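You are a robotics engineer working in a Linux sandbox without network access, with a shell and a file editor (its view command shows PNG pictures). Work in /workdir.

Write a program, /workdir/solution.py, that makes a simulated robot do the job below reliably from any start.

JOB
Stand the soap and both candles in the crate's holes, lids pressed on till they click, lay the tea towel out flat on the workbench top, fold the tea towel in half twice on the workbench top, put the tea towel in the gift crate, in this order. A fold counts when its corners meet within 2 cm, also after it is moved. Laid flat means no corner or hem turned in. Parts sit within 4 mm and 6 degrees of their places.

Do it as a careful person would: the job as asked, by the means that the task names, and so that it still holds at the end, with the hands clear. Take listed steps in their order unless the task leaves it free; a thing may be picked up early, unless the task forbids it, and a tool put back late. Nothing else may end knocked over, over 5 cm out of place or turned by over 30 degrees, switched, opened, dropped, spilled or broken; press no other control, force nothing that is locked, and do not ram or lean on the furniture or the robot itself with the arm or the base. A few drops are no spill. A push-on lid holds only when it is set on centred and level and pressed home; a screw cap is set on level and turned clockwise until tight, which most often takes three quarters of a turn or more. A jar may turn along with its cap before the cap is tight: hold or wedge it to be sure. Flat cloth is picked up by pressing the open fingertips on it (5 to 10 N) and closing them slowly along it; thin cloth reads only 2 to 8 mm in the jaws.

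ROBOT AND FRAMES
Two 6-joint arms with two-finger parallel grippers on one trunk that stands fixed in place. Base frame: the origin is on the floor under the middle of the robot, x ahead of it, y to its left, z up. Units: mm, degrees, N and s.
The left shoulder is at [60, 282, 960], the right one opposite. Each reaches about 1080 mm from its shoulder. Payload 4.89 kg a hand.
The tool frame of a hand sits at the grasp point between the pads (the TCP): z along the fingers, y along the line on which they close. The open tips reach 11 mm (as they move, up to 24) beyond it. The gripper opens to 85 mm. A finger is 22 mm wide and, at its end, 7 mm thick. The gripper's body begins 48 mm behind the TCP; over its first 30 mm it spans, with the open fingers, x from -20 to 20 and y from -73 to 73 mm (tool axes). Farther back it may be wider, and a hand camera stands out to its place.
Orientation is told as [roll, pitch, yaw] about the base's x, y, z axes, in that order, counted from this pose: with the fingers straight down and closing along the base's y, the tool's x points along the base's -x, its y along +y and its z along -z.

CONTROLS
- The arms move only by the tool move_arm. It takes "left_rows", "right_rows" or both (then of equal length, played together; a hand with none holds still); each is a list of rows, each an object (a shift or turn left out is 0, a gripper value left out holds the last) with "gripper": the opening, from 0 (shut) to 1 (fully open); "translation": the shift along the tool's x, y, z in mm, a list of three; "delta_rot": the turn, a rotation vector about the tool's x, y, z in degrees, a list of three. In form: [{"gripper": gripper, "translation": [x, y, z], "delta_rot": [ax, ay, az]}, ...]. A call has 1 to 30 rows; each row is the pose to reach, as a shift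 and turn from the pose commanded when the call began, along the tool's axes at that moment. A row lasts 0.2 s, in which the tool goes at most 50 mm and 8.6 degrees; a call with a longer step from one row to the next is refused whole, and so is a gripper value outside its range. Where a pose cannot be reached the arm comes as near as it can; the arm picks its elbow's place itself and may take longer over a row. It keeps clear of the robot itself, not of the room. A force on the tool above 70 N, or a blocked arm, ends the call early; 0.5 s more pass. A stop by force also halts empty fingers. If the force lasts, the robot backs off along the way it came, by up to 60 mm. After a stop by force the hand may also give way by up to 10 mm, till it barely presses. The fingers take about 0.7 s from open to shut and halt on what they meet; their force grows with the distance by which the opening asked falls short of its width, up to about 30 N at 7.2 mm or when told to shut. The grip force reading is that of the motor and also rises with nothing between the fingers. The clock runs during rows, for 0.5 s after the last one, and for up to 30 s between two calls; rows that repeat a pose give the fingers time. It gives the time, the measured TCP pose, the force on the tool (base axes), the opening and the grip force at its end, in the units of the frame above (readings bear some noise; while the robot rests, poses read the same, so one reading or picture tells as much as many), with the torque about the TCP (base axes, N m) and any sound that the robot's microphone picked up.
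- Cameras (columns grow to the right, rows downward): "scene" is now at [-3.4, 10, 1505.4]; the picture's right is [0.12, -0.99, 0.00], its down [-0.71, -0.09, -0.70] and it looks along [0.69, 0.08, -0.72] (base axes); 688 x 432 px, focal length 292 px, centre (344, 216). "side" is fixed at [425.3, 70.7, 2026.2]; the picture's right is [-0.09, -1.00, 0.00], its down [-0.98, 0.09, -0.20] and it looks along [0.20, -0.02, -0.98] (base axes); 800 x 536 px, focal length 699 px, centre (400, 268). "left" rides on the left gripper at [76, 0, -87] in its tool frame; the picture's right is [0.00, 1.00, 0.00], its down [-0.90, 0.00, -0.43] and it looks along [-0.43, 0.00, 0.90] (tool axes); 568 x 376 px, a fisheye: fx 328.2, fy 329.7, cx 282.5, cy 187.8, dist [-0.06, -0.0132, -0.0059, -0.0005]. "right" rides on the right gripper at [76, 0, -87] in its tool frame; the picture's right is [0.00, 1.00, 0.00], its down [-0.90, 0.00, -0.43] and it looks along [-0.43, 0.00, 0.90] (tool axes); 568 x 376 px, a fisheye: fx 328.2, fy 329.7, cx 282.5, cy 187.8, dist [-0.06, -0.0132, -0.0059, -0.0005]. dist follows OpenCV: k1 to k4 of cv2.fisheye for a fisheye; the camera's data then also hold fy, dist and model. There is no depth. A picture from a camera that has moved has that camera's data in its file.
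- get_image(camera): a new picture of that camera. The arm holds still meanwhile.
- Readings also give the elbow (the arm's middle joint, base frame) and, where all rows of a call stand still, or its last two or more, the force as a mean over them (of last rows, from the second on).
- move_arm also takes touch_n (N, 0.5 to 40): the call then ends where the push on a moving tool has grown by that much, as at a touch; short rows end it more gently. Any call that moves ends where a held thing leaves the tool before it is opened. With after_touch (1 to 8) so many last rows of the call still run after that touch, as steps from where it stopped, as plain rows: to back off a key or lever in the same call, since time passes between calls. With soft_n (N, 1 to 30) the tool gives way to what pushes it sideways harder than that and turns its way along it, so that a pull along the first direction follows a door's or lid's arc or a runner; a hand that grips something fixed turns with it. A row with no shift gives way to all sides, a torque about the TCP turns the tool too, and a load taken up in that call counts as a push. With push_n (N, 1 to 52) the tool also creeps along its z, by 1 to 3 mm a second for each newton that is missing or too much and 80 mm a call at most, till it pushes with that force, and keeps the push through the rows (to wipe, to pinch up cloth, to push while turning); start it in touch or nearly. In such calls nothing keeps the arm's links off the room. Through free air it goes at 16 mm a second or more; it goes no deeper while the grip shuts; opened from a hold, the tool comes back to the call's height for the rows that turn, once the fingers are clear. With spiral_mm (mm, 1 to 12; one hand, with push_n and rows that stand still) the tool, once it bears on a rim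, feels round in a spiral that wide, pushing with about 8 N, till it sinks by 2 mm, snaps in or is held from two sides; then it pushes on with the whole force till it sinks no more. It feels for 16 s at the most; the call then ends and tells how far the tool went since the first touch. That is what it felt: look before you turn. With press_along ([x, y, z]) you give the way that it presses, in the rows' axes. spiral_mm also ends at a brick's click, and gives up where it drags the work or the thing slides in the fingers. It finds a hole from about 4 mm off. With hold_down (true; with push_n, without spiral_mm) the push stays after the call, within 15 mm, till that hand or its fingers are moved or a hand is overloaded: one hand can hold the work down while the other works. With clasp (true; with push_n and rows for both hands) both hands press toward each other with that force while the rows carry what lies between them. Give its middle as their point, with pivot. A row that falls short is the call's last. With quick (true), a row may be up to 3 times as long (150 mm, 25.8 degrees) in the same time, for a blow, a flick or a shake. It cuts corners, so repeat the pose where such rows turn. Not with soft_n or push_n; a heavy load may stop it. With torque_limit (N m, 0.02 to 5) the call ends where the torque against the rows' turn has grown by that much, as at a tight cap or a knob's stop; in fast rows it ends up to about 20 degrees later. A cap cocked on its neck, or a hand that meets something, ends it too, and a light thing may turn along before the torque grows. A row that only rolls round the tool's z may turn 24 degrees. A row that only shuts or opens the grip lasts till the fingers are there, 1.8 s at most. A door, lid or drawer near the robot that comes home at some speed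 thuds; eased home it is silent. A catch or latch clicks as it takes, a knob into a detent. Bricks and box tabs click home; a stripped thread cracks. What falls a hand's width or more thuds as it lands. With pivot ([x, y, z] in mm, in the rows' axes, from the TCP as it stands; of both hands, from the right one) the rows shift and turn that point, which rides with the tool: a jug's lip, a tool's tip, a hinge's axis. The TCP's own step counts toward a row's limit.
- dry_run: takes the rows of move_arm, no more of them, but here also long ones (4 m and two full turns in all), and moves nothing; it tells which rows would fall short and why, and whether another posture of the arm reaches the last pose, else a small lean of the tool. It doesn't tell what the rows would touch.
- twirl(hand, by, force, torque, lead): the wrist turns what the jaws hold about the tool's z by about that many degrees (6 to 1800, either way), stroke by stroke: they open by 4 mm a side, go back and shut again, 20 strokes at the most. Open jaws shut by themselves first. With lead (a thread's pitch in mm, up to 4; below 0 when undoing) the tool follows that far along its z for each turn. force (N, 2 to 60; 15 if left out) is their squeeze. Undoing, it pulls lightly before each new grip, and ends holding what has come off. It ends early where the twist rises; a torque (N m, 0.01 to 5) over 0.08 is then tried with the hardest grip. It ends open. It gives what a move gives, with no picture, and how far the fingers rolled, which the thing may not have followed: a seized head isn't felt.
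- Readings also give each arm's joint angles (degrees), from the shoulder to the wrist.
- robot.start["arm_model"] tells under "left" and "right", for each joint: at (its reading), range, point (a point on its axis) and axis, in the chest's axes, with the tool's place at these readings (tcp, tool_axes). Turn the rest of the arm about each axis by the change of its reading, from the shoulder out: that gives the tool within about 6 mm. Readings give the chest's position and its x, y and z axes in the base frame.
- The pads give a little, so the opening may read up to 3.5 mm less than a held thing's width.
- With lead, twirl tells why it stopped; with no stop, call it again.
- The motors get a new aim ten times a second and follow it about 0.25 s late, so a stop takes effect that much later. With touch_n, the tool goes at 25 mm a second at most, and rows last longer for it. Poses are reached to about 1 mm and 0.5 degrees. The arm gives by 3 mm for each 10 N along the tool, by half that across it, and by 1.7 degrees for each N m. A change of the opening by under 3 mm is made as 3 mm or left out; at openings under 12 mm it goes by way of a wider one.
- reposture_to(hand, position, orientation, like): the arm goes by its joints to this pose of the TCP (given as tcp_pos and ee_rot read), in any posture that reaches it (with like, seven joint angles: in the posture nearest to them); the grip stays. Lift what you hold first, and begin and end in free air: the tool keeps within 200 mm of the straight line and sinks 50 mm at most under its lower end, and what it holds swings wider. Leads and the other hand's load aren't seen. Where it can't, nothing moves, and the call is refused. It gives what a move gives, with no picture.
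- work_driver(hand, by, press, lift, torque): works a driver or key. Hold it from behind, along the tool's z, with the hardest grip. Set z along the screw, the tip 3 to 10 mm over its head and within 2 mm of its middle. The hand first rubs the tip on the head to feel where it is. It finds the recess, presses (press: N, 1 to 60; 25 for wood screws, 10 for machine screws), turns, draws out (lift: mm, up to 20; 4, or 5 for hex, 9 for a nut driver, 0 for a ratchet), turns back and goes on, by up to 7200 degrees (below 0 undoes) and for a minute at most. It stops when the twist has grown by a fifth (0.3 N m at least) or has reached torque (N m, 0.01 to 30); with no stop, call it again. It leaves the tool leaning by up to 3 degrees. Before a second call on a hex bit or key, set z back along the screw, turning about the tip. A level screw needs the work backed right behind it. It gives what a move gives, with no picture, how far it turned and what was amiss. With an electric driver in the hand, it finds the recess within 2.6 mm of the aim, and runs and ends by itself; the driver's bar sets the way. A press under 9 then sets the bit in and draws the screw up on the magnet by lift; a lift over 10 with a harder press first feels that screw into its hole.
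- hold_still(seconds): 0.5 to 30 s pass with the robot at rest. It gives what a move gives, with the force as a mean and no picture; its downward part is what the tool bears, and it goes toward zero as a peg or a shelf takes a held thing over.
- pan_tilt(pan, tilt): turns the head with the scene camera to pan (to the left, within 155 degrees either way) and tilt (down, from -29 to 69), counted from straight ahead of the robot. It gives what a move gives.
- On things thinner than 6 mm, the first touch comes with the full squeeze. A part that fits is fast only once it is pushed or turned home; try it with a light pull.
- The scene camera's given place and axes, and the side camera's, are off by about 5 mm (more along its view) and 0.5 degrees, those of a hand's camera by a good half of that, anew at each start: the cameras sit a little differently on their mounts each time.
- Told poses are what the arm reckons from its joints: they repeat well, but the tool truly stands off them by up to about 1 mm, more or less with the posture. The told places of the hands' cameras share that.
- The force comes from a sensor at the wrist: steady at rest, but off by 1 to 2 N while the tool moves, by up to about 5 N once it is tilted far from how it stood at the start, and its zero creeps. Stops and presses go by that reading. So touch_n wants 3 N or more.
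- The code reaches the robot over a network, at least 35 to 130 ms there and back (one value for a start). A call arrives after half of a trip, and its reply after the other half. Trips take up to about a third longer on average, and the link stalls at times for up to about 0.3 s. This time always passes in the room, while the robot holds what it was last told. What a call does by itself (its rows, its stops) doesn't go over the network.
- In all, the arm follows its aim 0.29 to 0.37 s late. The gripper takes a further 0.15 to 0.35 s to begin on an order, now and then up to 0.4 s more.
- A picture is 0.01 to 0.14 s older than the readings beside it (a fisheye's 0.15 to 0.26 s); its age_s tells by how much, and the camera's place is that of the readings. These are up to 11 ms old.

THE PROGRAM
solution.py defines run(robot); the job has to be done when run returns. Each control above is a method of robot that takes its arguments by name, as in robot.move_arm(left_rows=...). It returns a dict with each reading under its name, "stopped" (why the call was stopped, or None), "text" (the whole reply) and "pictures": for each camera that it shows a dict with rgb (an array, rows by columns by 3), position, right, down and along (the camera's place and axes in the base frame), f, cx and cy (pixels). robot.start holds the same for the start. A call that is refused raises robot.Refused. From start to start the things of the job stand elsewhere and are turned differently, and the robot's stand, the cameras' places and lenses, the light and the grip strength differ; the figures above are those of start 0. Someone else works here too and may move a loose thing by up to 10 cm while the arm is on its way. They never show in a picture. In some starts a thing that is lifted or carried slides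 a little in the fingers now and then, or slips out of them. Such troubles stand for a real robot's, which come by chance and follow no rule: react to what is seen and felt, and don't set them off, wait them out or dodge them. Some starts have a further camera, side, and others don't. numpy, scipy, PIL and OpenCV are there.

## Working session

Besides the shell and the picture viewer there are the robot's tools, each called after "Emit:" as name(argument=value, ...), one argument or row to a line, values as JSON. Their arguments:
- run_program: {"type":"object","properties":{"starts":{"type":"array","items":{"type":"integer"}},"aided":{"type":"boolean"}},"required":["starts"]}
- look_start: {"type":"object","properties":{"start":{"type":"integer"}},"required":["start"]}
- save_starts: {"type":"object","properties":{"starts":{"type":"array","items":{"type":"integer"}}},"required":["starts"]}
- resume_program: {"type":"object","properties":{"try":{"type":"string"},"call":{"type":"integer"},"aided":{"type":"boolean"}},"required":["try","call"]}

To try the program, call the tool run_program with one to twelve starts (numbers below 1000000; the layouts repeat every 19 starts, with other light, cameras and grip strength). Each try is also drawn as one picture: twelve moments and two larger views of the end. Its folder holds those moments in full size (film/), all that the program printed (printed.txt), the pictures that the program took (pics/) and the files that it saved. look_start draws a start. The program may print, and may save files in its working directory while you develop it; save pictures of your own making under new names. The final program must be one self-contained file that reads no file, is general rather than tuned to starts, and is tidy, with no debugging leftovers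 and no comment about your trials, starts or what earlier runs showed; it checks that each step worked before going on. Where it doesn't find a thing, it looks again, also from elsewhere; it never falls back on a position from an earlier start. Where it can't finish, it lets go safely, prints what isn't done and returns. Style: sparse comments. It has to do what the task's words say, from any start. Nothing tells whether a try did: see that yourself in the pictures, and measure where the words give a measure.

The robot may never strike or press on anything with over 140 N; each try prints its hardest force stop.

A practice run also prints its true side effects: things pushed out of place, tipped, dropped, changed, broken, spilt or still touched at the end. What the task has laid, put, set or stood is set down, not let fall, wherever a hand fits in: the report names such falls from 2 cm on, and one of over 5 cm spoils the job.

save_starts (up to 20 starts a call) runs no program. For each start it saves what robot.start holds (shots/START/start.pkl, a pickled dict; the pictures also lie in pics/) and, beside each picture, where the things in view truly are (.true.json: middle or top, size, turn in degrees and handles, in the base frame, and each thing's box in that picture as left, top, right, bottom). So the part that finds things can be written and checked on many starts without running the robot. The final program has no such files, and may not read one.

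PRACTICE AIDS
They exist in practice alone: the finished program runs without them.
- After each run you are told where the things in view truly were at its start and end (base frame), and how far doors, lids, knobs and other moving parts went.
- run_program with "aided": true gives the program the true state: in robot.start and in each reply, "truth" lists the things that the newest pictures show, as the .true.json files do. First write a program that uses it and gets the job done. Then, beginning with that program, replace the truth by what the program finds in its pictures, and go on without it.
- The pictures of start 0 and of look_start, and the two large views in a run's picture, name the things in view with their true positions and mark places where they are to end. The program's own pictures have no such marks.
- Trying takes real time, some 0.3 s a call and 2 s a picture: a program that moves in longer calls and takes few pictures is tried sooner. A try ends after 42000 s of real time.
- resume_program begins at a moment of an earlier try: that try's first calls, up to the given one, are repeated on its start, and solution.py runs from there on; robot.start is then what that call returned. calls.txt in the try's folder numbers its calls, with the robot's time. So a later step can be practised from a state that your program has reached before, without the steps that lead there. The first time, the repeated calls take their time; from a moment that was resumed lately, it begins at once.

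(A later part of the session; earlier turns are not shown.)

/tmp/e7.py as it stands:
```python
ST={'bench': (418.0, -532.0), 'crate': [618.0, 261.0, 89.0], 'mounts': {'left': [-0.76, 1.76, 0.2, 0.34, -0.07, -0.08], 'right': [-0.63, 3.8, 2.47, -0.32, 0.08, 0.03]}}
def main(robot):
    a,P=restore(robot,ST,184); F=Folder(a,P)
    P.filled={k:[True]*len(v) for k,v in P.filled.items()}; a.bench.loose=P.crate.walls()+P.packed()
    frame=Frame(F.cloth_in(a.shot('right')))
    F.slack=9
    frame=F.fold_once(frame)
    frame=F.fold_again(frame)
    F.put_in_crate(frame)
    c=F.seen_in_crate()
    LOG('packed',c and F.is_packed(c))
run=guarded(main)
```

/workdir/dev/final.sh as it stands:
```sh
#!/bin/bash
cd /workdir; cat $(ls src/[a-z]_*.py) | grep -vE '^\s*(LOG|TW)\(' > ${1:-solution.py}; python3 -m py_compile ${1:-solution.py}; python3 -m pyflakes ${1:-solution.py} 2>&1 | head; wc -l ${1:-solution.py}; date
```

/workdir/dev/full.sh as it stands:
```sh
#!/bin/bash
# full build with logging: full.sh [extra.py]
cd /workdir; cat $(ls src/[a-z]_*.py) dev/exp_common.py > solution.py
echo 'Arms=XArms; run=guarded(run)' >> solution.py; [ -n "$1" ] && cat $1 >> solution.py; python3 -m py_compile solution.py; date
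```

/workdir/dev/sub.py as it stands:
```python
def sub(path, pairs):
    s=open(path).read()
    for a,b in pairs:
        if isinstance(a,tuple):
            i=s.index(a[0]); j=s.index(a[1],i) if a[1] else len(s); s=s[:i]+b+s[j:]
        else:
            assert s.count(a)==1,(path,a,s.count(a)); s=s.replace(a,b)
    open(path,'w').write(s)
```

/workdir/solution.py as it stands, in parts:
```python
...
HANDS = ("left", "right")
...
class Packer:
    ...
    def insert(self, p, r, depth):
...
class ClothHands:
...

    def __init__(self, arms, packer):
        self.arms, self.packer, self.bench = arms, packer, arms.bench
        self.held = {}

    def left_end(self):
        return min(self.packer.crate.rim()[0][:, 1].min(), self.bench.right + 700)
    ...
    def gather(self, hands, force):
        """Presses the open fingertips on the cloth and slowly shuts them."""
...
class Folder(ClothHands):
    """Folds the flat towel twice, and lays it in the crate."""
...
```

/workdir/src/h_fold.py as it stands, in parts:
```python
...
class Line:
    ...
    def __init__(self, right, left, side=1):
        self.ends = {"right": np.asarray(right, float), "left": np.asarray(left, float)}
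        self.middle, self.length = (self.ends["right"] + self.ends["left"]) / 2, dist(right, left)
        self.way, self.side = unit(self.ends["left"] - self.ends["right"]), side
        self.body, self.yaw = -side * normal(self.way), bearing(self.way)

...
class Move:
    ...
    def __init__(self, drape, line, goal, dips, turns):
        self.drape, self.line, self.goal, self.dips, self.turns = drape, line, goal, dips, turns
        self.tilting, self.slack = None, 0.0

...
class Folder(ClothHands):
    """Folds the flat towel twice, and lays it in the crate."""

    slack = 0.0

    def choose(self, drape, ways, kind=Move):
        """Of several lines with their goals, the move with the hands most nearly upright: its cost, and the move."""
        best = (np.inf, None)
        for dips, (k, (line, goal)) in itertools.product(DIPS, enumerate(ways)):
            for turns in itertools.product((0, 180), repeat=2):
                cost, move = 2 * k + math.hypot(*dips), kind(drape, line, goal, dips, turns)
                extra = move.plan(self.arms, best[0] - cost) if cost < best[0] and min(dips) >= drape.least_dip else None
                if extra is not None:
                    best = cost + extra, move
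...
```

View /workdir/viz/m.png

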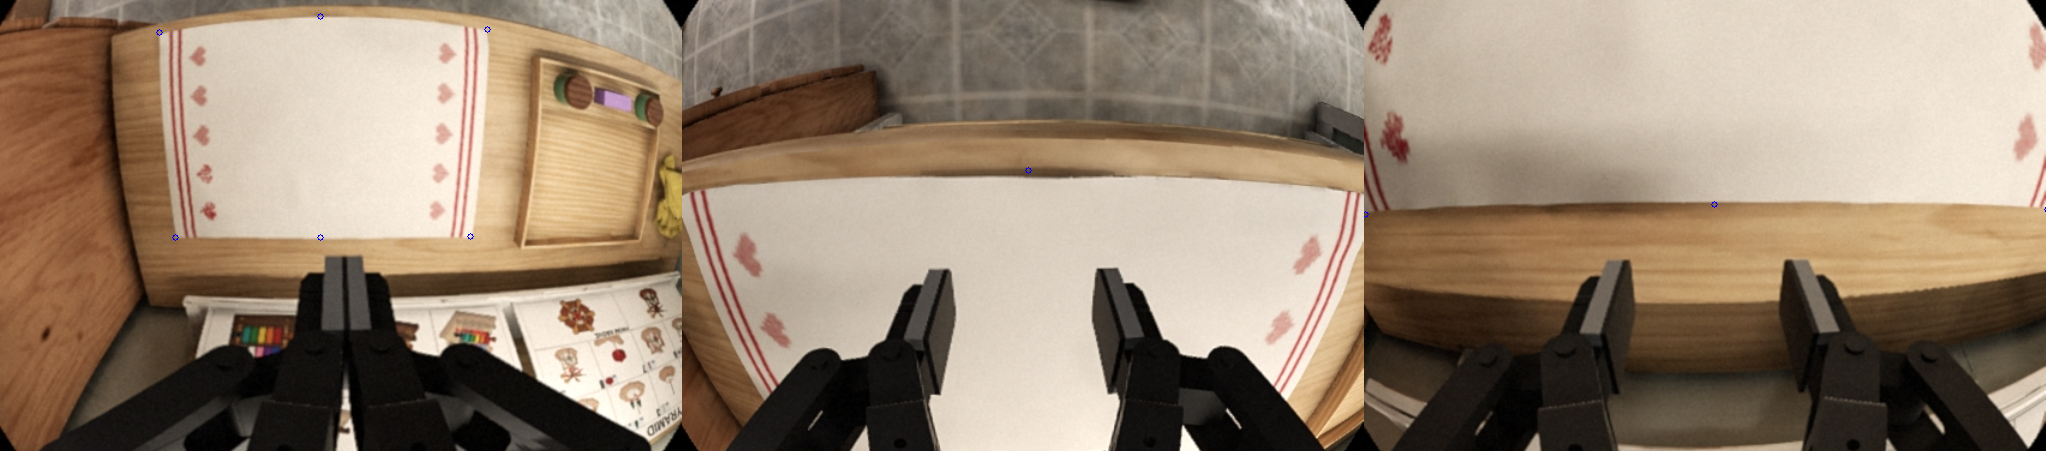

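```bash
cd /workdir; for r in $(ls runs | cut -d_ -f1 | sort -u); do d=$(ls -d runs/${r}_* | head -1); x=$(grep -h "gather(HANDS" $d/solution.py 2>/dev/null | head -2| tr -s ' ' | tr '\n' ';'); y=$(grep -h "^FIRST_FOLD" $d/solution.py 2>/dev/null| cut -c1-70); [ -n "$x" ] && echo "$r $(ls -d runs/${r}_* | wc -l) $x $y"; done; cat dev/f1tab.py; python3 - <<'EOF'
import glob
for d in sorted(glob.glob('/workdir/runs/07[0-3]_*')+glob.glob('/workdir/runs/06[49]_*')):
    L=[l.split() for l in open(d+'/calls.txt')]; T=[float(l[1]) for l in L]; K=[l[3] for l in L]; o=[]
    for i in range(2,len(L)-8):
        if K[i-1]=='move_arm' and K[i]==K[i+1]=='get_image' and K[i+2]==K[i+3]==K[i+4]=='move_arm' and T[i+2]-T[i+1]<2.2 and 1.3<T[i+3]-T[i+2]<2.3 and T[i+4]-T[i+3]>3.5: o.append('%.1f'%(T[i+4]-T[i+3]))
    if o: print(d.split('/')[-1],int(d.split('start')[1])%19,' '.join(o))
EOF
```

```text
042 1  self.gather(HANDS, 10); FIRST_FOLD = Drape(width=48, free=TOWEL_LONG / 2 - 24)
043 1  self.gather(HANDS, 10); FIRST_FOLD = Drape(width=48, free=TOWEL_LONG / 2 - 24)
044 1  self.gather(HANDS, 10); FIRST_FOLD = Drape(width=48, free=TOWEL_LONG / 2 - 24)
045 1  self.gather(HANDS, 10); FIRST_FOLD = Drape(width=48, free=TOWEL_LONG / 2 - 24)
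046 1  self.gather(HANDS, 10); FIRST_FOLD = Drape(width=48, free=TOWEL_LONG / 2 - 24)
047 1  self.gather(HANDS, 10); FIRST_FOLD = Drape(width=48, free=TOWEL_LONG / 2 - 24)
048 1  self.gather(HANDS, 10); FIRST_FOLD = Drape(width=48, free=TOWEL_LONG / 2 - 24, drag=90, skim=1
049 1  self.gather(HANDS, 10); FIRST_FOLD = Drape(width=48, free=TOWEL_LONG / 2 - 24, drag=90, skim=1
050 1  self.gather(HANDS, 10); FIRST_FOLD = Drape(width=48, free=TOWEL_LONG / 2 - 24, drag=90, skim=1
051 1  self.gather(HANDS, 10); FIRST_FOLD = Drape(48, depth=3, aside=20, stored=24, tilts=(35, 25, 15
052 12  self.gather(HANDS, 10); FIRST_FOLD = Drape(48, depth=3, aside=20, stored=24, tilts=(35, 25, 15
053 1  self.gather(HANDS, 10); FIRST_FOLD = Drape(48, depth=3, aside=20, stored=24, tilts=(35, 25, 15
054 1  self.gather(HANDS, 10); FIRST_FOLD = Drape(48, depth=3, aside=20, stored=24, tilts=(35, 25, 15
055 12  self.gather(HANDS, 10); FIRST_FOLD = Drape(48, depth=3, aside=20, stored=24, tilts=(35, 25, 15
056 1  self.gather(HANDS, 10); FIRST_FOLD = Drape(48, depth=3, aside=20, stored=24, tilts=(35, 25, 15
057 1  self.gather(HANDS, 10); FIRST_FOLD = Drape(48, depth=3, aside=20, stored=24, tilts=(35, 25, 15
058 1  self.gather(HANDS, 10); FIRST_FOLD = Drape(48, depth=3, aside=20, stored=24, tilts=(35, 25, 15
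059 1  self.gather(HANDS, 10); FIRST_FOLD = Drape(48, depth=3, aside=20, stored=24, tilts=(35, 25, 15
060 1  self.gather(HANDS, 10); FIRST_FOLD = Drape(48, depth=3, aside=20, stored=24, tilts=(35, 25, 15
061 1  self.gather(HANDS, 10); FIRST_FOLD = Drape(48, depth=3, aside=20, stored=24, tilts=(35, 25, 15
062 1  self.gather(HANDS, 10); FIRST_FOLD = Drape(48, depth=3, aside=20, stored=24, tilts=(35, 25, 15
063 1  self.gather(HANDS, 10); FIRST_FOLD = Drape(48, depth=3, aside=20, stored=24, tilts=(35, 25, 15
064 12  self.gather(HANDS, 10); FIRST_FOLD = Drape(48, depth=3, aside=20, stored=24, tilts=(35, 25, 15
065 12  self.gather(HANDS, 10); FIRST_FOLD = Drape(48, depth=3, aside=20, stored=24, tilts=(35, 25, 15
066 1  self.gather(HANDS, 10); FIRST_FOLD = Drape(48, depth=3, aside=20, stored=24, tilts=(35, 25, 15
067 1  self.gather(HANDS, 10); FIRST_FOLD = Drape(48, depth=3, aside=20, stored=24, tilts=(35, 25, 15
068 1  self.gather(HANDS, 10); FIRST_FOLD = Drape(48, depth=3, aside=20, stored=24, tilts=(35, 25, 15
069 12  self.gather(HANDS, 10); FIRST_FOLD = Drape(48, depth=3, aside=20, stored=24, tilts=(35, 25, 15
070 12  self.gather(HANDS, 10); FIRST_FOLD = Drape(48, depth=3, aside=20, stored=24, tilts=(35, 25, 15
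071 12  self.gather(HANDS, 10); FIRST_FOLD = Drape(48, depth=3, aside=20, stored=24, tilts=(35, 25, 15
073 12  self.gather(HANDS, 10); FIRST_FOLD = Drape(48, depth=3, aside=20, stored=24, tilts=(35, 25, 15
074 4  self.gather(HANDS, 10); FIRST_FOLD = Drape(48, depth=3, aside=20, stored=24, tilts=(35, 25, 15
075 1  self.gather(HANDS, 10 + tare); FIRST_FOLD = Drape(48, depth=3, aside=20, stored=24, tilts=(35, 25, 15
076 1  self.gather(HANDS, 10 + tare); FIRST_FOLD = Drape(48, depth=3, aside=20, stored=24, tilts=(35, 25, 15
077 1  self.gather(HANDS, 10 + tare); FIRST_FOLD = Drape(48, depth=3, aside=20, stored=24, tilts=(35, 25, 15
078 1  self.gather(HANDS, 10 + tare); FIRST_FOLD = Drape(48, depth=3, aside=20, stored=24, tilts=(35, 25, 15
import sys,re,glob,ast,numpy as np
def cs(l): return np.array(ast.literal_eval(l[l.index('[['):l.index(']]')+2]),float)
rows=[]
for d in sorted(glob.glob('/workdir/runs/0[67][0-9]_start*')):
    if int(d.split('/')[-1][:3])<int(sys.argv[1]): continue
    try: L=open(d+'/log.txt').read().splitlines()
    except: continue
    st=None; bench=None
    for l in L:
        w=l.split()
        if w[2]=='STATE': bench=re.search(r"'bench': \(([^)]*)\)",l).group(1); bench='%.0f,%.0f'%eval(bench)
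        if w[2]=='TW' and w[3]=='survey': flat=cs(l)
        if w[2]=='line':
            st=dict(flat=flat,line=''.join(w[3:]),c=w[1]) if np.ptp(flat[:,1])>440 else None
        if st is None: continue
        if w[2]=='slack': st['sl']=w[3]
        if w[2]=='TW' and w[3] in('pinch','hung','down'): st[w[3]]=cs(l)
        if 'down' in st:
            f=st['flat']; mid=f.mean(0); idx={}
            for i,p in enumerate(f): idx[('F' if p[0]<mid[0] else 'B')+('R' if p[1]<mid[1] else 'L')]=i
            dr=lambda k:st['pinch'][idx[k],1]-f[idx[k],1]
            D=st['down']; ef=D[idx['FL']]-D[idx['FR']]; eb=D[idx['BL']]-D[idx['BR']]
            print(d.split('/')[-1].replace('_start',':'),st['c'],bench,st['line'],'sl',st['sl'],'| in F %2.0f %2.0f B %2.0f %2.0f'%(dr('FR'),-dr('FL'),dr('BR'),-dr('BL')),'| L-R F(%3.0f,%3.0f) B(%3.0f,%3.0f)'%(*ef[:2],*eb[:2]),'x0 %.0f'%f[:,0].min())
            st=None
064_start40 2 8.9 10.2
064_start41 3 3.9
064_start42 4 10.1 9.1
064_start45 7 3.6 10.0 8.8
064_start46 8 9.1 4.0
064_start47 9 3.7 8.5 3.9
064_start49 11 9.6
064_start50 12 10.2 3.7 7.6
064_start51 13 7.1
064_start54 16 9.8
069_start79 3 9.1 3.8 9.8 3.6
069_start80 4 4.1
069_start81 5 4.2 3.8
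069_start82 6 9.6
069_start83 7 9.1 8.7
069_start84 8 8.8 10.9
069_start85 9 9.6 3.7 3.9 3.7 8.7
069_start87 11 3.6 10.5
069_start89 13 7.8
069_start90 14 5.7
069_start94 18 4.0 4.9 5.2
070_start100 5 9.8 3.8
070_start101 6 6.8
070_start110 15 3.7
070_start111 16 4.1
070_start112 17 4.7 4.5
070_start95 0 5.2
070_start96 1 8.8
070_start97 2 4.1 8.7
070_start98 3 9.1
071_start114 0 4.1 4.7
071_start120 6 5.1 3.9
071_start122 8 4.3 9.6 4.1 6.7 3.7
071_start124 10 4.7 9.3
071_start125 11 5.7
071_start126 12 9.3 9.2 3.9
071_start127 13 8.1
071_start128 14 3.9
071_start130 16 8.9 4.0
071_start131 17 4.2
071_start135 2 4.4 4.2
073_start140 7 8.6 7.7 9.7 9.4 9.1
073_start141 8 9.2 5.8
073_start142 9 5.7 8.7
073_start143 10 8.0
073_start144 11 7.9
073_start145 12 10.1 13.9
073_start147 14 4.7 8.7 10.1 9.3
073_start148 15 3.7 4.7
073_start149 16 8.0
073_start150 17 4.7
073_start151 18 8.9
```

```bash
cd /workdir; python3 dev/f1tab.py 64 | cut -c1-170
```

```text
064:40 c189 417,-578 180(0,180)(-10,10)(36,35,(-10,20)) sl 4.5 | in F 19 18 B 20 21 | L-R F( -2,  2) B( -3,  1) x0 10
064:40 c408 417,-578 180(0,180)(-10,10)(36,35,(-10,20)) sl 6.3 | in F 17 19 B 20 22 | L-R F(-13,  1) B( -6, -1) x0 12
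064:41 c185 466,-480 179(0,180)(-10,10)(36,35,(-10,20)) sl 5.5 | in F 18 20 B 20 22 | L-R F( -6,  4) B( -6, -2) x0 18
064:42 c563 518,-480 -180(0,180)(-10,10)(36,35,(-10,20)) sl 8.4 | in F 18 20 B 22 24 | L-R F( -8, 26) B(-12,  6) x0 10
064:45 c286 416,-530 -180(0,180)(-10,10)(36,35,(-10,20)) sl 12.7 | in F  9 28 B 21 21 | L-R F( -4, 11) B( -6,  0) x0 16
064:45 c580 416,-530 -180(0,180)(-10,10)(36,35,(-10,20)) sl 8.6 | in F 17 17 B 19 22 | L-R F( 10, -4) B( 14,  2) x0 14
064:46 c192 518,-478 180(0,180)(-10,10)(36,35,(-10,20)) sl 5.7 | in F 18 18 B 22 20 | L-R F( -2,  6) B( -2,  2) x0 16
064:47 c199 466,-478 179(0,180)(-10,10)(36,35,(-10,20)) sl 7.9 | in F 18 22 B 18 24 | L-R F(-10,  6) B(-10, -6) x0 12
064:47 c355 466,-478 -179(0,180)(-10,10)(36,35,(-10,20)) sl 5.6 | in F 22 24 B 20 22 | L-R F( -2, 10) B(  0, -2) x0 10
064:47 c595 466,-478 -180(0,180)(-10,10)(36,35,(-10,20)) sl 3.2 | in F 18 24 B 22 20 | L-R F(  2,  2) B(  8, -8) x0 10
064:49 c494 470,-378 -1(180,0)(10,-10)(36,35,(20,-10)) sl 8.7 | in F 20 20 B 18 22 | L-R F(  4,  2) B(  8, 10) x0 4
064:50 c201 417,-480 0(180,0)(10,0)(36,35,(20,0)) sl 9.3 | in F 18 18 B 18 20 | L-R F(  2,  0) B(  3,  4) x0 14
064:50 c405 417,-480 1(180,0)(10,0)(36,35,(20,0)) sl 8.0 | in F 18 20 B 18 24 | L-R F(  4,  2) B(  8,  6) x0 17
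064:51 c200 418,-380 -1(180,0)(10,-10)(36,35,(20,-10)) sl 6.8 | in F 18 19 B 18 24 | L-R F( -4,  1) B( -2, -2) x0 8
064:54 c273 568,-480 180(0,180)(-30,20)(12,35,(-30,30)) sl 5.6 | in F 18 26 B 20 22 | L-R F( 18, -8) B( 18, 10) x0 14
064:54 c479 568,-480 -178(0,180)(-30,20)(12,35,(-30,30)) sl 4.4 | in F 28 26 B 20 20 | L-R F( 16,-18) B( 18,  0) x0 10
065:58 c191 518,-378 1(180,0)(10,-10)(36,35,(20,-10)) sl 7.1 | in F 20 18 B 16 22 | L-R F(  0,  0) B(  0,  2) x0 12
065:59 c192 417,-580 180(0,180)(-10,10)(36,35,(-10,20)) sl 4.7 | in F 16 22 B 18 20 | L-R F( -3,  4) B( -2, -2) x0 16
065:62 c228 519,-478 180(0,180)(-10,10)(24,35,(-10,20)) sl 8.0 | in F 16 20 B 18 22 | L-R F( -9,  4) B( -7, -4) x0 16
065:62 c348 519,-478 -179(0,180)(-10,10)(24,35,(-10,20)) sl 9.1 | in F 18 20 B 18 22 | L-R F( -3,  4) B( -3,  0) x0 9
065:63 c201 418,-428 0(180,0)(10,-10)(24,35,(20,-10)) sl 6.4 | in F 18 16 B 20 22 | L-R F( -8,  4) B( -6,  1) x0 14
065:67 c352 417,-479 -1(180,0)(10,-10)(28,35,(20,-10)) sl 10.4 | in F 18 17 B 20 22 | L-R F(-10,  7) B( -9, -2) x0 12
065:67 c674 417,-479 0(180,0)(10,0)(28,35,(20,0)) sl 6.3 | in F 18 20 B 19 21 | L-R F(  2,  2) B(  1,  1) x0 11
065:69 c295 417,-478 1(180,0)(10,-10)(28,35,(20,-10)) sl 4.4 | in F 40 22 B 20 22 | L-R F( 14,-16) B( 17,  0) x0 15
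065:69 c464 417,-478 0(180,0)(10,0)(28,35,(20,0)) sl 6.5 | in F 18 22 B 18 24 | L-R F(  0,  0) B(  1,  2) x0 11
065:71 c229 417,-426 -1(180,0)(10,-10)(24,35,(20,-10)) sl 4.8 | in F 20 20 B 18 24 | L-R F(-15, 24) B(-15, -6) x0 10
065:71 c418 417,-426 0(180,0)(10,-10)(24,35,(20,-10)) sl 5.3 | in F 22 16 B 20 24 | L-R F( -5,  4) B( -2,  2) x0 18
065:72 c194 468,-479 180(0,180)(-10,10)(24,35,(-10,20)) sl 7.0 | in F 17 22 B 17 22 | L-R F( -6,  6) B( -9, -6) x0 15
065:72 c673 468,-479 -180(0,180)(-10,10)(24,35,(-10,20)) sl 5.8 | in F 18 19 B 19 20 | L-R F( -3,  6) B(-19, 15) x0 15
065:73 c206 566,-479 179(0,180)(-10,10)(24,25,(-10,20)) sl 5.9 | in F 19 20 B 19 22 | L-R F( -4,  6) B( -6,  5) x0 12
065:74 c201 468,-530 180(0,180)(-10,10)(24,35,(-10,20)) sl 7.4 | in F 17 19 B 20 20 | L-R F( -1,  1) B(  1,  2) x0 11
065:75 c196 417,-528 180(0,180)(-10,10)(24,35,(-10,20)) sl 9.1 | in F 16 22 B 20 22 | L-R F(  0,  0) B(  2, -2) x0 16
065:76 c374 567,-530 -179(0,180)(-10,10)(24,25,(-10,20)) sl 6.3 | in F 17 23 B 20 21 | L-R F(  9,  1) B( 10, 10) x0 18
069:77 c186 519,-378 0(180,0)(10,-10)(36,35,(20,-10)) sl 5.9 | in F 20 18 B 16 24 | L-R F(  1,  0) B(  1,  2) x0 15
069:79 c263 466,-480 -180(0,180)(-10,10)(24,35,(-10,20)) sl 8.8 | in F 20 18 B 20 22 | L-R F(  4,  2) B(  8,  4) x0 16
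069:79 c674 466,-480 -179(0,180)(-10,10)(24,35,(-10,20)) sl 10.9 | in F 16 20 B 18 18 | L-R F(  2,  4) B(  2,  4) x0 14
069:80 c310 518,-479 -180(0,180)(-10,10)(24,35,(-10,20)) sl 3.5 | in F 18 19 B 20 22 | L-R F( -6,  5) B(-20, 14) x0 16
069:81 c231 516,-478 -180(0,180)(-10,10)(24,35,(-10,20)) sl 3.3 | in F 18 18 B 20 20 | L-R F( -4,  2) B( -4,  0) x0 17
069:82 c207 417,-431 0(180,0)(10,-10)(24,35,(20,-10)) sl 6.2 | in F 27 12 B 19 22 | L-R F( 23,-33) B( 25,  1) x0 11
069:82 c374 417,-431 0(180,0)(10,-10)(24,35,(20,-10)) sl 14.8 | in F  9 29 B 21 21 | L-R F(-15, 31) B(-18,  0) x0 12
069:83 c323 417,-530 179(0,180)(-10,10)(24,35,(-10,20)) sl 6.1 | in F 15 20 B 19 23 | L-R F( -5,  8) B( -6,  0) x0 13
069:83 c653 417,-530 179(0,180)(-10,10)(24,35,(-10,20)) sl 5.6 | in F 20 19 B 19 22 | L-R F( -8,  6) B( -4, -2) x0 14
069:84 c214 519,-479 180(0,180)(-10,10)(24,35,(-10,20)) sl 7.0 | in F 17 24 B 32 22 | L-R F(-17,  7) B(-34,  6) x0 12
069:84 c509 519,-479 179(0,180)(-10,10)(24,35,(-10,20)) sl 5.8 | in F 17 21 B 19 20 | L-R F(-10,  4) B( -8, -1) x0 10
069:85 c353 470,-479 -180(0,180)(-10,10)(24,35,(-10,20)) sl 5.6 | in F 19 24 B 19 19 | L-R F(-12, 13) B(-10,  0) x0 8
069:85 c546 470,-479 180(0,180)(-10,10)(24,35,(-10,20)) sl 9.6 | in F 17 21 B 19 21 | L-R F(-14,  6) B( -8, -4) x0 12
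069:85 c747 470,-479 180(0,180)(-10,10)(24,35,(-10,20)) sl 6.4 | in F 18 23 B 19 19 | L-R F( -8,  4) B( -8, -4) x0 14
069:87 c306 468,-380 -1(180,0)(10,-10)(24,35,(20,-10)) sl 6.6 | in F 21 19 B 19 22 | L-R F( -7,  2) B( -7, -4) x0 14
069:87 c933 468,-380 1(180,0)(10,-10)(24,35,(20,-10)) sl 6.0 | in F 19 19 B 18 23 | L-R F(  0, 10) B(  2,  1) x0 15
069:89 c328 418,-380 0(180,0)(10,-10)(24,35,(20,-10)) sl 5.6 | in F 18 22 B 18 24 | L-R F(  4,  0) B(  4,  4) x0 12
069:90 c174 420,-428 0(180,0)(10,-10)(24,35,(20,-10)) sl 4.0 | in F 20 18 B 18 24 | L-R F(  4,  0) B(  4,  2) x0 7
069:94 c286 417,-530 180(0,180)(-10,10)(24,35,(-10,20)) sl 5.2 | in F 16 22 B 18 23 | L-R F(-14, 28) B(-16,  2) x0 16
069:94 c462 417,-530 -179(0,180)(-10,10)(24,35,(-10,20)) sl 6.0 | in F 19 20 B 19 22 | L-R F( -7,  4) B( -4,  0) x0 12
069:94 c666 417,-530 -180(0,180)(-10,10)(24,35,(-10,20)) sl 4.0 | in F 18 20 B 20 22 | L-R F( -7,  6) B( -3, -3) x0 13
070:100 c214 518,-478 180(0,180)(-10,10)(28,35,(-10,20)) sl 4.2 | in F 18 18 B 20 22 | L-R F(-10,  6) B(-12,  0) x0 10
070:100 c391 518,-478 -179(0,180)(-10,10)(28,35,(-10,20)) sl 11.1 | in F 14 20 B 20 22 | L-R F(  2,  0) B( 14, -6) x0 8
070:101 c379 417,-430 -1(180,0)(10,-10)(28,35,(20,-10)) sl 4.1 | in F 20 20 B 20 24 | L-R F(-26, 24) B(-24,-10) x0 16
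070:110 c192 468,-478 -179(0,180)(-10,10)(28,35,(-10,20)) sl 6.8 | in F 16 20 B 20 20 | L-R F( -2,  4) B( -1,  2) x0 8
070:111 c201 566,-480 179(0,180)(-30,20)(12,35,(-30,30)) sl 3.7 | in F 20 24 B 18 20 | L-R F(-20, 50) B(-26, -2) x0 12
070:112 c227 468,-528 179(0,180)(-10,10)(28,35,(-10,20)) sl 5.0 | in F 20 24 B 20 22 | L-R F(-15, 28) B(-16,  0) x0 9
070:112 c513 468,-528 -179(0,180)(-10,10)(28,35,(-10,20)) sl 4.5 | in F 26 24 B 14 20 | L-R F( -2, 14) B(  3,  2) x0 15
070:113 c205 416,-528 -180(0,180)(-10,10)(36,35,(-10,20)) sl 4.4 | in F 18 22 B 18 22 | L-R F(  2,  0) B(  2,  6) x0 18
070:95 c309 567,-530 179(0,180)(-20,20)(36,35,(-30,20)) sl 5.4 | in F 20 23 B 20 19 | L-R F(-22, 28) B(-22,  0) x0 16
070:96 c225 520,-378 0(180,0)(10,-10)(36,35,(20,-10)) sl 12.9 | in F 18 22 B 30 24 | L-R F( -4,  4) B( -4,  0) x0 12
070:97 c367 417,-580 179(0,180)(-10,10)(36,35,(-10,20)) sl 7.0 | in F 14 22 B 20 20 | L-R F(-14, 16) B(-15, -2) x0 12
070:98 c203 468,-480 180(0,180)(-10,10)(28,35,(-10,20)) sl 5.2 | in F 16 22 B 20 18 | L-R F( -6,  6) B( -7, -2) x0 13
071:114 c372 567,-530 179(0,180)(0,0)(24,35,[-10,20]) sl 4.6 | in F 16 20 B 20 21 | L-R F( -6, -2) B( -4,  0) x0 14
071:120 c209 418,-428 0(180,0)(10,0)(28,35,[20,-10]) sl 4.4 | in F 18 19 B 19 22 | L-R F( -2, -3) B( -4,  0) x0 14
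071:122 c289 518,-478 180(0,180)(0,0)(24,35,[-10,20]) sl 3.3 | in F 16 20 B 20 20 | L-R F( -8,  4) B( -6, -4) x0 14
071:124 c184 418,-480 0(180,0)(10,0)(36,35,[20,0]) sl 6.9 | in F 18 18 B 18 22 | L-R F(  0,  2) B(  4,  0) x0 14
071:125 c260 468,-378 0(180,0)(10,0)(28,35,[20,-10]) sl 6.8 | in F 20 20 B 18 22 | L-R F(  4,  4) B(  1,  4) x0 15
071:126 c254 417,-478 1(180,0)(10,0)(28,35,[20,-10]) sl 4.8 | in F 18 22 B 18 22 | L-R F(  4,  2) B(  3,  4) x0 11
071:126 c452 417,-478 1(180,0)(10,0)(28,35,[20,-10]) sl 11.2 | in F 16 16 B 18 20 | L-R F(  0,  6) B(  4,  0) x0 15
071:127 c262 418,-378 0(180,0)(10,0)(28,35,[20,-10]) sl 6.4 | in F 20 20 B 18 22 | L-R F( -2,  4) B( -2,  0) x0 10
071:128 c322 416,-431 -1(180,0)(10,0)(36,35,[20,0]) sl 7.6 | in F 19 21 B 19 22 | L-R F( -4,  4) B( -4,  2) x0 14
071:130 c302 567,-479 -179(0,180)(0,10)(28,25,[-10,20]) sl 7.5 | in F 16 21 B 18 22 | L-R F(  1,  5) B(  0,  3) x0 14
071:131 c332 470,-530 179(0,180)(0,10)(28,35,[-10,20]) sl 8.2 | in F 17 20 B 18 20 | L-R F( -6, -2) B( -2,  3) x0 14
071:135 c229 418,-580 -180(0,180)(0,10)(36,35,[-10,20]) sl 5.1 | in F 18 22 B 18 24 | L-R F( -8,  4) B(-14, -6) x0 14
```

```bash
cd /workdir; sed -i 's/^    F.slack=9$/    F.slack=9; G=F.gather; F.gather=lambda h,f: G(h,f-3.5)/' /tmp/e7.py; bash dev/full.sh /tmp/e7.py
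```

```text
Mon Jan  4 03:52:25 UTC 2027
```

Emit:
resume_program(
  try="073_start140",
  call=184,
)

```text
start 140: the program ran to its end; ended at 653 s after 112 calls; force stops 0; side effects: none; picture: runs/079_start140/film.png
truly, at the start (base frame, mm): green potted candle middle [622.0, 48.0, 770.0], turned 88.0 degrees; green potted candle middle [628.0, 232.0, 770.0], turned 88.0 degrees; purple soap bar middle [652.0, 139.0, 770.0], turned 96.0 degrees; wooden candle lid middle [719.0, 67.0, 756.0], turned 88.0 degrees; wooden candle lid middle [725.0, 207.0, 756.0], turned 88.0 degrees; tea towel middle [622.0, -367.0, 764.0], its own corners [[595.0, -389.0, 741.0], [739.0, -345.0, 741.0], [620.0, -302.0, 776.0], [466.0, -385.0, 741.0]], 18% lying open; workbench top top [648.0, 60.0, 740.0], turned -90.0 degrees; gift crate top [672.0, 138.0, 746.0], turned 88.0 degrees; candle pyramid leaflet middle [851.0, 280.0, 991.0], turned -90.0 degrees; ribbon rack leaflet middle [851.0, -160.0, 991.0], turned -90.0 degrees; gift crate middle [637.0, 140.0, 756.0], turned 88.0 degrees
truly, at the end (base frame, mm): green potted candle middle [504.0, 162.0, 770.0], turned 90.0 degrees; green potted candle middle [502.0, 356.0, 770.0], turned 90.0 degrees; purple soap bar middle [503.0, 259.0, 770.0], turned 91.0 degrees; wooden candle lid middle [504.0, 161.0, 798.0], turned 92.0 degrees; wooden candle lid middle [503.0, 356.0, 798.0], turned 91.0 degrees; tea towel middle [652.0, 261.0, 749.0], its own corners [[571.0, 372.0, 748.0], [573.0, 374.0, 747.0], [575.0, 370.0, 754.0], [569.0, 371.0, 749.0]], 26% lying open; workbench top top [648.0, 60.0, 740.0], turned -90.0 degrees; gift crate top [648.0, 261.0, 746.0], turned 91.0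 degrees; gift crate middle [613.0, 260.0, 756.0], turned 91.0 degrees; candle pyramid leaflet middle [851.0, 280.0, 991.0], turned -90.0 degrees; yellow baby t-shirt middle [678.0, 550.0, 763.0], its own corners (two of the hem, then the upper outer ends) [[734.0, 501.0, 775.0], [582.0, 500.0, 742.0], [664.0, 646.0, 741.0], [753.0, 518.0, 767.0]], the middle of its top edge [745.0, 505.0, 742.0], 25% lying open
```

```bash
cd /workdir; cat runs/079*/log.txt; ls runs/079*/
```

```text
402 c185 line 179 (0, 180) (0, 10) (36, 35, [-10, 20])
411 c190 edges 620 1.0
422 c193 tighten 3.0 [(2.4, 21.4), (2.4, 27.2)]
432 c197 slack 5.8 [[1.9, -0.8, -1.4], [-1.6, -0.2, -1.4]] [2.4, 2.4]
454 c207 frame [10.3, 252.6] [335.6, 240.7, 330.9, 240.2] skew 2.3 stray 3.2 blunt [5.1, 2.5, 0.5, 1.8] hearts [1.4, 6.3, inf, inf]
458 c208 tare 0.6 -0.6
465 c211 wiped [[0.9, -0.4, 2.2], [0.8, 0.0, 2.9]] [[0.0, -2.0, 7.0], [2.0, -2.0, 7.0]]
472 c216 edge [0.4, -1.5] 90.6 0.4
472 c216 line 90 (0, 0) (0, 10) (0, -10, [0, 10])
479 c221 edges 986 0.9
487 c223 hooked [[-1.0, 0.0, -2.0], [-0.0, 1.0, 1.0]]
507 c232 slack 8.2 [[0.3, -1.3, 0.3], [-0.7, 1.9, 0.0]] [2.7, 2.4]
527 c241 frame [132.8, 304.5] [177.1, 240.2, 165.4, 244.2] skew 0.7 stray 3.0 blunt [4.9, 3.7, 1.5, 2.7] hearts [7.6, 10.8, inf, inf]
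527 c241 creased 11.0
530 c243 edges 483 1.0
558 c253 frame [46.0, 300.9] [166.3, 242.7, 172.6, 240.3] skew 1.5 stray 1.9 blunt [1.1, 2.6, 2.5, 3.1] hearts [5.8, 9.8, inf, inf]
558 c253 creased 10.699999809265137
561 c254 tare -0.4 -0.2
569 c257 wiped [[1.0, -0.0, 4.9], [0.9, 0.3, 3.6]] [[2.0, -0.0, 4.0], [2.0, 1.0, 7.0]]
575 c262 edge [-0.4, 1.6] 88.9 4.9
575 c262 bring [0.0, 0.0]
583 c265 slide [3.5, 0.7] -1.9
583 c265 line 90 (0, 0) (0, 10) (24, 0, [0, 10])
591 c270 edges 500 1.0
600 c272 hooked [[-2.0, 1.0, 0.0], [0.0, 1.0, 2.0]]
618 c281 layers 10.4
628 c283 slack 8.8 [[0.0, -1.9, -0.1], [-0.5, 2.4, 0.8]] [3.9, 3.9]
650 c294 shadow 11.300000190734863
650 c294 frame [161.7, 75.9] [162.4, 239.9, 168.6, 234.7] skew 0.5 stray 2.5 blunt [0.1, 2.3, 0.7, 3.4] hearts [0.0, 10.2, inf, inf]
653 c296 level (753.0, [-65.0, 165.0, 7.0])
653 c296 packed True
calls.txt
film
film.png
log.txt
pics
printed.txt
shot185.pkl
shot189.pkl
shot190.pkl
shot206.pkl
shot215.pkl
shot220.pkl
shot221.pkl
shot240.pkl
shot243.pkl
shot252.pkl
shot261.pkl
shot265.pkl
shot269.pkl
shot270.pkl
shot281.pkl
shot291.pkl
shot293.pkl
shot296.pkl
solution.py
v194_pinch.jpg
v198_hung.jpg
v201_down.jpg
v207_survey.jpg
v216_survey.jpg
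v227_stood.jpg
v229_pinch.jpg
v233_hung.jpg
v235_down.jpg
v241_survey.jpg
v253_survey.jpg
v262_survey.jpg
v276_stood.jpg
v278_pinch.jpg
v284_hung.jpg
v286_down.jpg
v294_packed.jpg
```

```bash
cd /workdir; grep -h "pinched" runs/0[67]*/log.txt | awk '{g=$NF; k=(g<1)?"miss":(g<4.5)?"shut":"wide"; c[k]++} END{for(k in c) print k,c[k]}'; for r in $(seq -w 2 42); do d=$(ls -d runs/0${r}_* 2>/dev/null| head -1); [ -n "$d" ] && { x=$(grep -hn "push_n=\(10\|8\|9\)\|push=\(10\|8\|9\)" $d/solution.py | tr -s ' ' | cut -c1-150 | tail -2 | tr '\n' ';'); [ -n "$x" ] && echo "$d $x"; }; done | head -30
```

```text
miss 48
shut 510
wide 248
runs/004_start2 65: b.call('move_arm',right_rows=[dict(gripper=0.4)]*8,push_n=8); b.show('press',['right']);68: b.call('move_arm',right_rows=rows,push_n=8); b.show('pinch',['right']);
runs/010_start4 312: def job(name,P,tipz,R0,Q,R1,w,drop,off,push=10,first=False):;
runs/011_start4 310: a.call('move_arm',left_rows=[{}]*10,push_n=10); a.show('10',[h]); txt();
runs/028_start14 1739: arms.fingers({hand: [width] * 5 for hand in HANDS}, push_n=9);1742: arms.play(rows + rows[-1:] * 2, push_n=9);
runs/029_start14 1743: arms.play(rows + rows[-1:] * 2, push_n=10, press_along=(r.T @ -UP).tolist());
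runs/030_start14 1743: arms.play(rows + rows[-1:] * 2, push_n=10, press_along=(r.T @ -UP).tolist());
runs/031_start0 1897: arms.play(rows + rows[-1:] * 2, push_n=10, press_along=(r.T @ -UP).tolist());
runs/032_start10 1938: arms.play(rows + rows[-1:] * 2, push_n=10, press_along=(r.T @ -UP).tolist());
runs/033_start14 1938: arms.play(rows + rows[-1:] * 2, push_n=10, press_along=(r.T @ -UP).tolist());
runs/034_start14 1938: arms.play(rows + rows[-1:] * 2, push_n=10, press_along=(r.T @ -UP).tolist());
runs/035_start14 1938: arms.play(rows + rows[-1:] * 2, push_n=10, press_along=(r.T @ -UP).tolist());
runs/036_start14 1938: arms.play(rows + rows[-1:] * 2, push_n=10, press_along=(r.T @ -UP).tolist());
```

```bash
cd /workdir/dev; export PYTHONPATH=.:$PYTHONPATH; cat > ed.py <<'EOF'
from sub import sub
sub('/workdir/src/h_fold.py',[("""    slack = 0.0

    def choose(""","""    def __init__(self, arms, packer):
        super().__init__(arms, packer)
        self.slack, self.pinch_forces = 0.0, itertools.cycle((7.5, 6.5, 9.5))

    def choose("""),
("self.gather(HANDS, 10 + tare)","self.gather(HANDS, next(self.pinch_forces) + tare)")])
EOF
python3 ed.py; cd ..; python3 - <<'EOF'
import glob,os
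t0=min(os.path.getmtime(f) for f in glob.glob('runs/073_*/solution.py')+glob.glob('runs/073_*/pics/00*'))
import time; print(time.ctime(t0), time.ctime(os.path.getmtime('/tmp/solution_073.py')))
for d in sorted(glob.glob('runs/073_*')):
    T=float(open(d+'/calls.txt').read().splitlines()[-1].split()[1]); e=os.path.getmtime(d+'/film.png')
    print(d,T,time.ctime(e),round((e-t0)/T,2))
EOF
```

```text
Thu Jan  1 00:00:00 1970 Sun Jan  3 23:36:20 2027
runs/073_start140 3675.4 Thu Jan  1 00:00:00 1970 0.0
runs/073_start141 1892.5 Thu Jan  1 00:00:00 1970 0.0
runs/073_start142 1000.3 Thu Jan  1 00:00:00 1970 0.0
runs/073_start143 1034.5 Thu Jan  1 00:00:00 1970 0.0
runs/073_start144 845.4 Thu Jan  1 00:00:00 1970 0.0
runs/073_start145 1102.3 Thu Jan  1 00:00:00 1970 0.0
runs/073_start146 3637.2 Thu Jan  1 00:00:00 1970 0.0
runs/073_start147 3774.1 Thu Jan  1 00:00:00 1970 0.0
runs/073_start148 1738.6 Thu Jan  1 00:00:00 1970 0.0
runs/073_start149 1097.4 Thu Jan  1 00:00:00 1970 0.0
runs/073_start150 976.4 Thu Jan  1 00:00:00 1970 0.0
runs/073_start151 905.3 Thu Jan  1 00:00:00 1970 0.0
```

```bash
cd /workdir; python3 - <<'EOF'
import glob,os,time
t0=os.path.getmtime('/tmp/solution_073.py')
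for d in sorted(glob.glob('runs/073_*')):
    T=float(open(d+'/calls.txt').read().splitlines()[-1].split()[1]); e=os.path.getmtime(d)
    print(d,T,time.ctime(e),round((e-t0)/T,2))
EOF
```

```text
runs/073_start140 3675.4 Mon Jan  4 02:54:12 2027 3.23
runs/073_start141 1892.5 Mon Jan  4 01:20:35 2027 3.3
runs/073_start142 1000.3 Mon Jan  4 00:34:28 2027 3.49
runs/073_start143 1034.5 Mon Jan  4 00:36:02 2027 3.46
runs/073_start144 845.4 Mon Jan  4 00:28:48 2027 3.72
runs/073_start145 1102.3 Mon Jan  4 00:38:08 2027 3.36
runs/073_start146 3637.2 Mon Jan  4 02:33:11 2027 2.92
runs/073_start147 3774.1 Mon Jan  4 03:16:32 2027 3.5
runs/073_start148 1738.6 Mon Jan  4 01:09:39 2027 3.22
runs/073_start149 1097.4 Mon Jan  4 00:46:50 2027 3.85
runs/073_start150 976.4 Mon Jan  4 00:35:21 2027 3.63
runs/073_start151 905.3 Mon Jan  4 00:30:54 2027 3.62
```

```bash
cd /workdir; sed -i 's/^TIME_LIMIT = .*/TIME_LIMIT = 3000.0/' src/a_geom.py; bash dev/final.sh; grep -n "LOG\|TW(\|open(" solution.py | head; rm -rf src_080; cp -r src src_080; cp solution.py /tmp/solution_080.py; diff /tmp/solution_073.py solution.py | grep -c '^[<>]'; python3 - <<'EOF'
import sys; sys.path.insert(0,'/workdir')
import solution as S
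class A: bench=None
F=S.Folder(A(),None); print(F.slack,next(F.pinch_forces),F.held)
EOF
```

```text
python3.13: No module named pyflakes
2520 solution.py
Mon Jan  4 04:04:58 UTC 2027
69
0.0 7.5 {}
```

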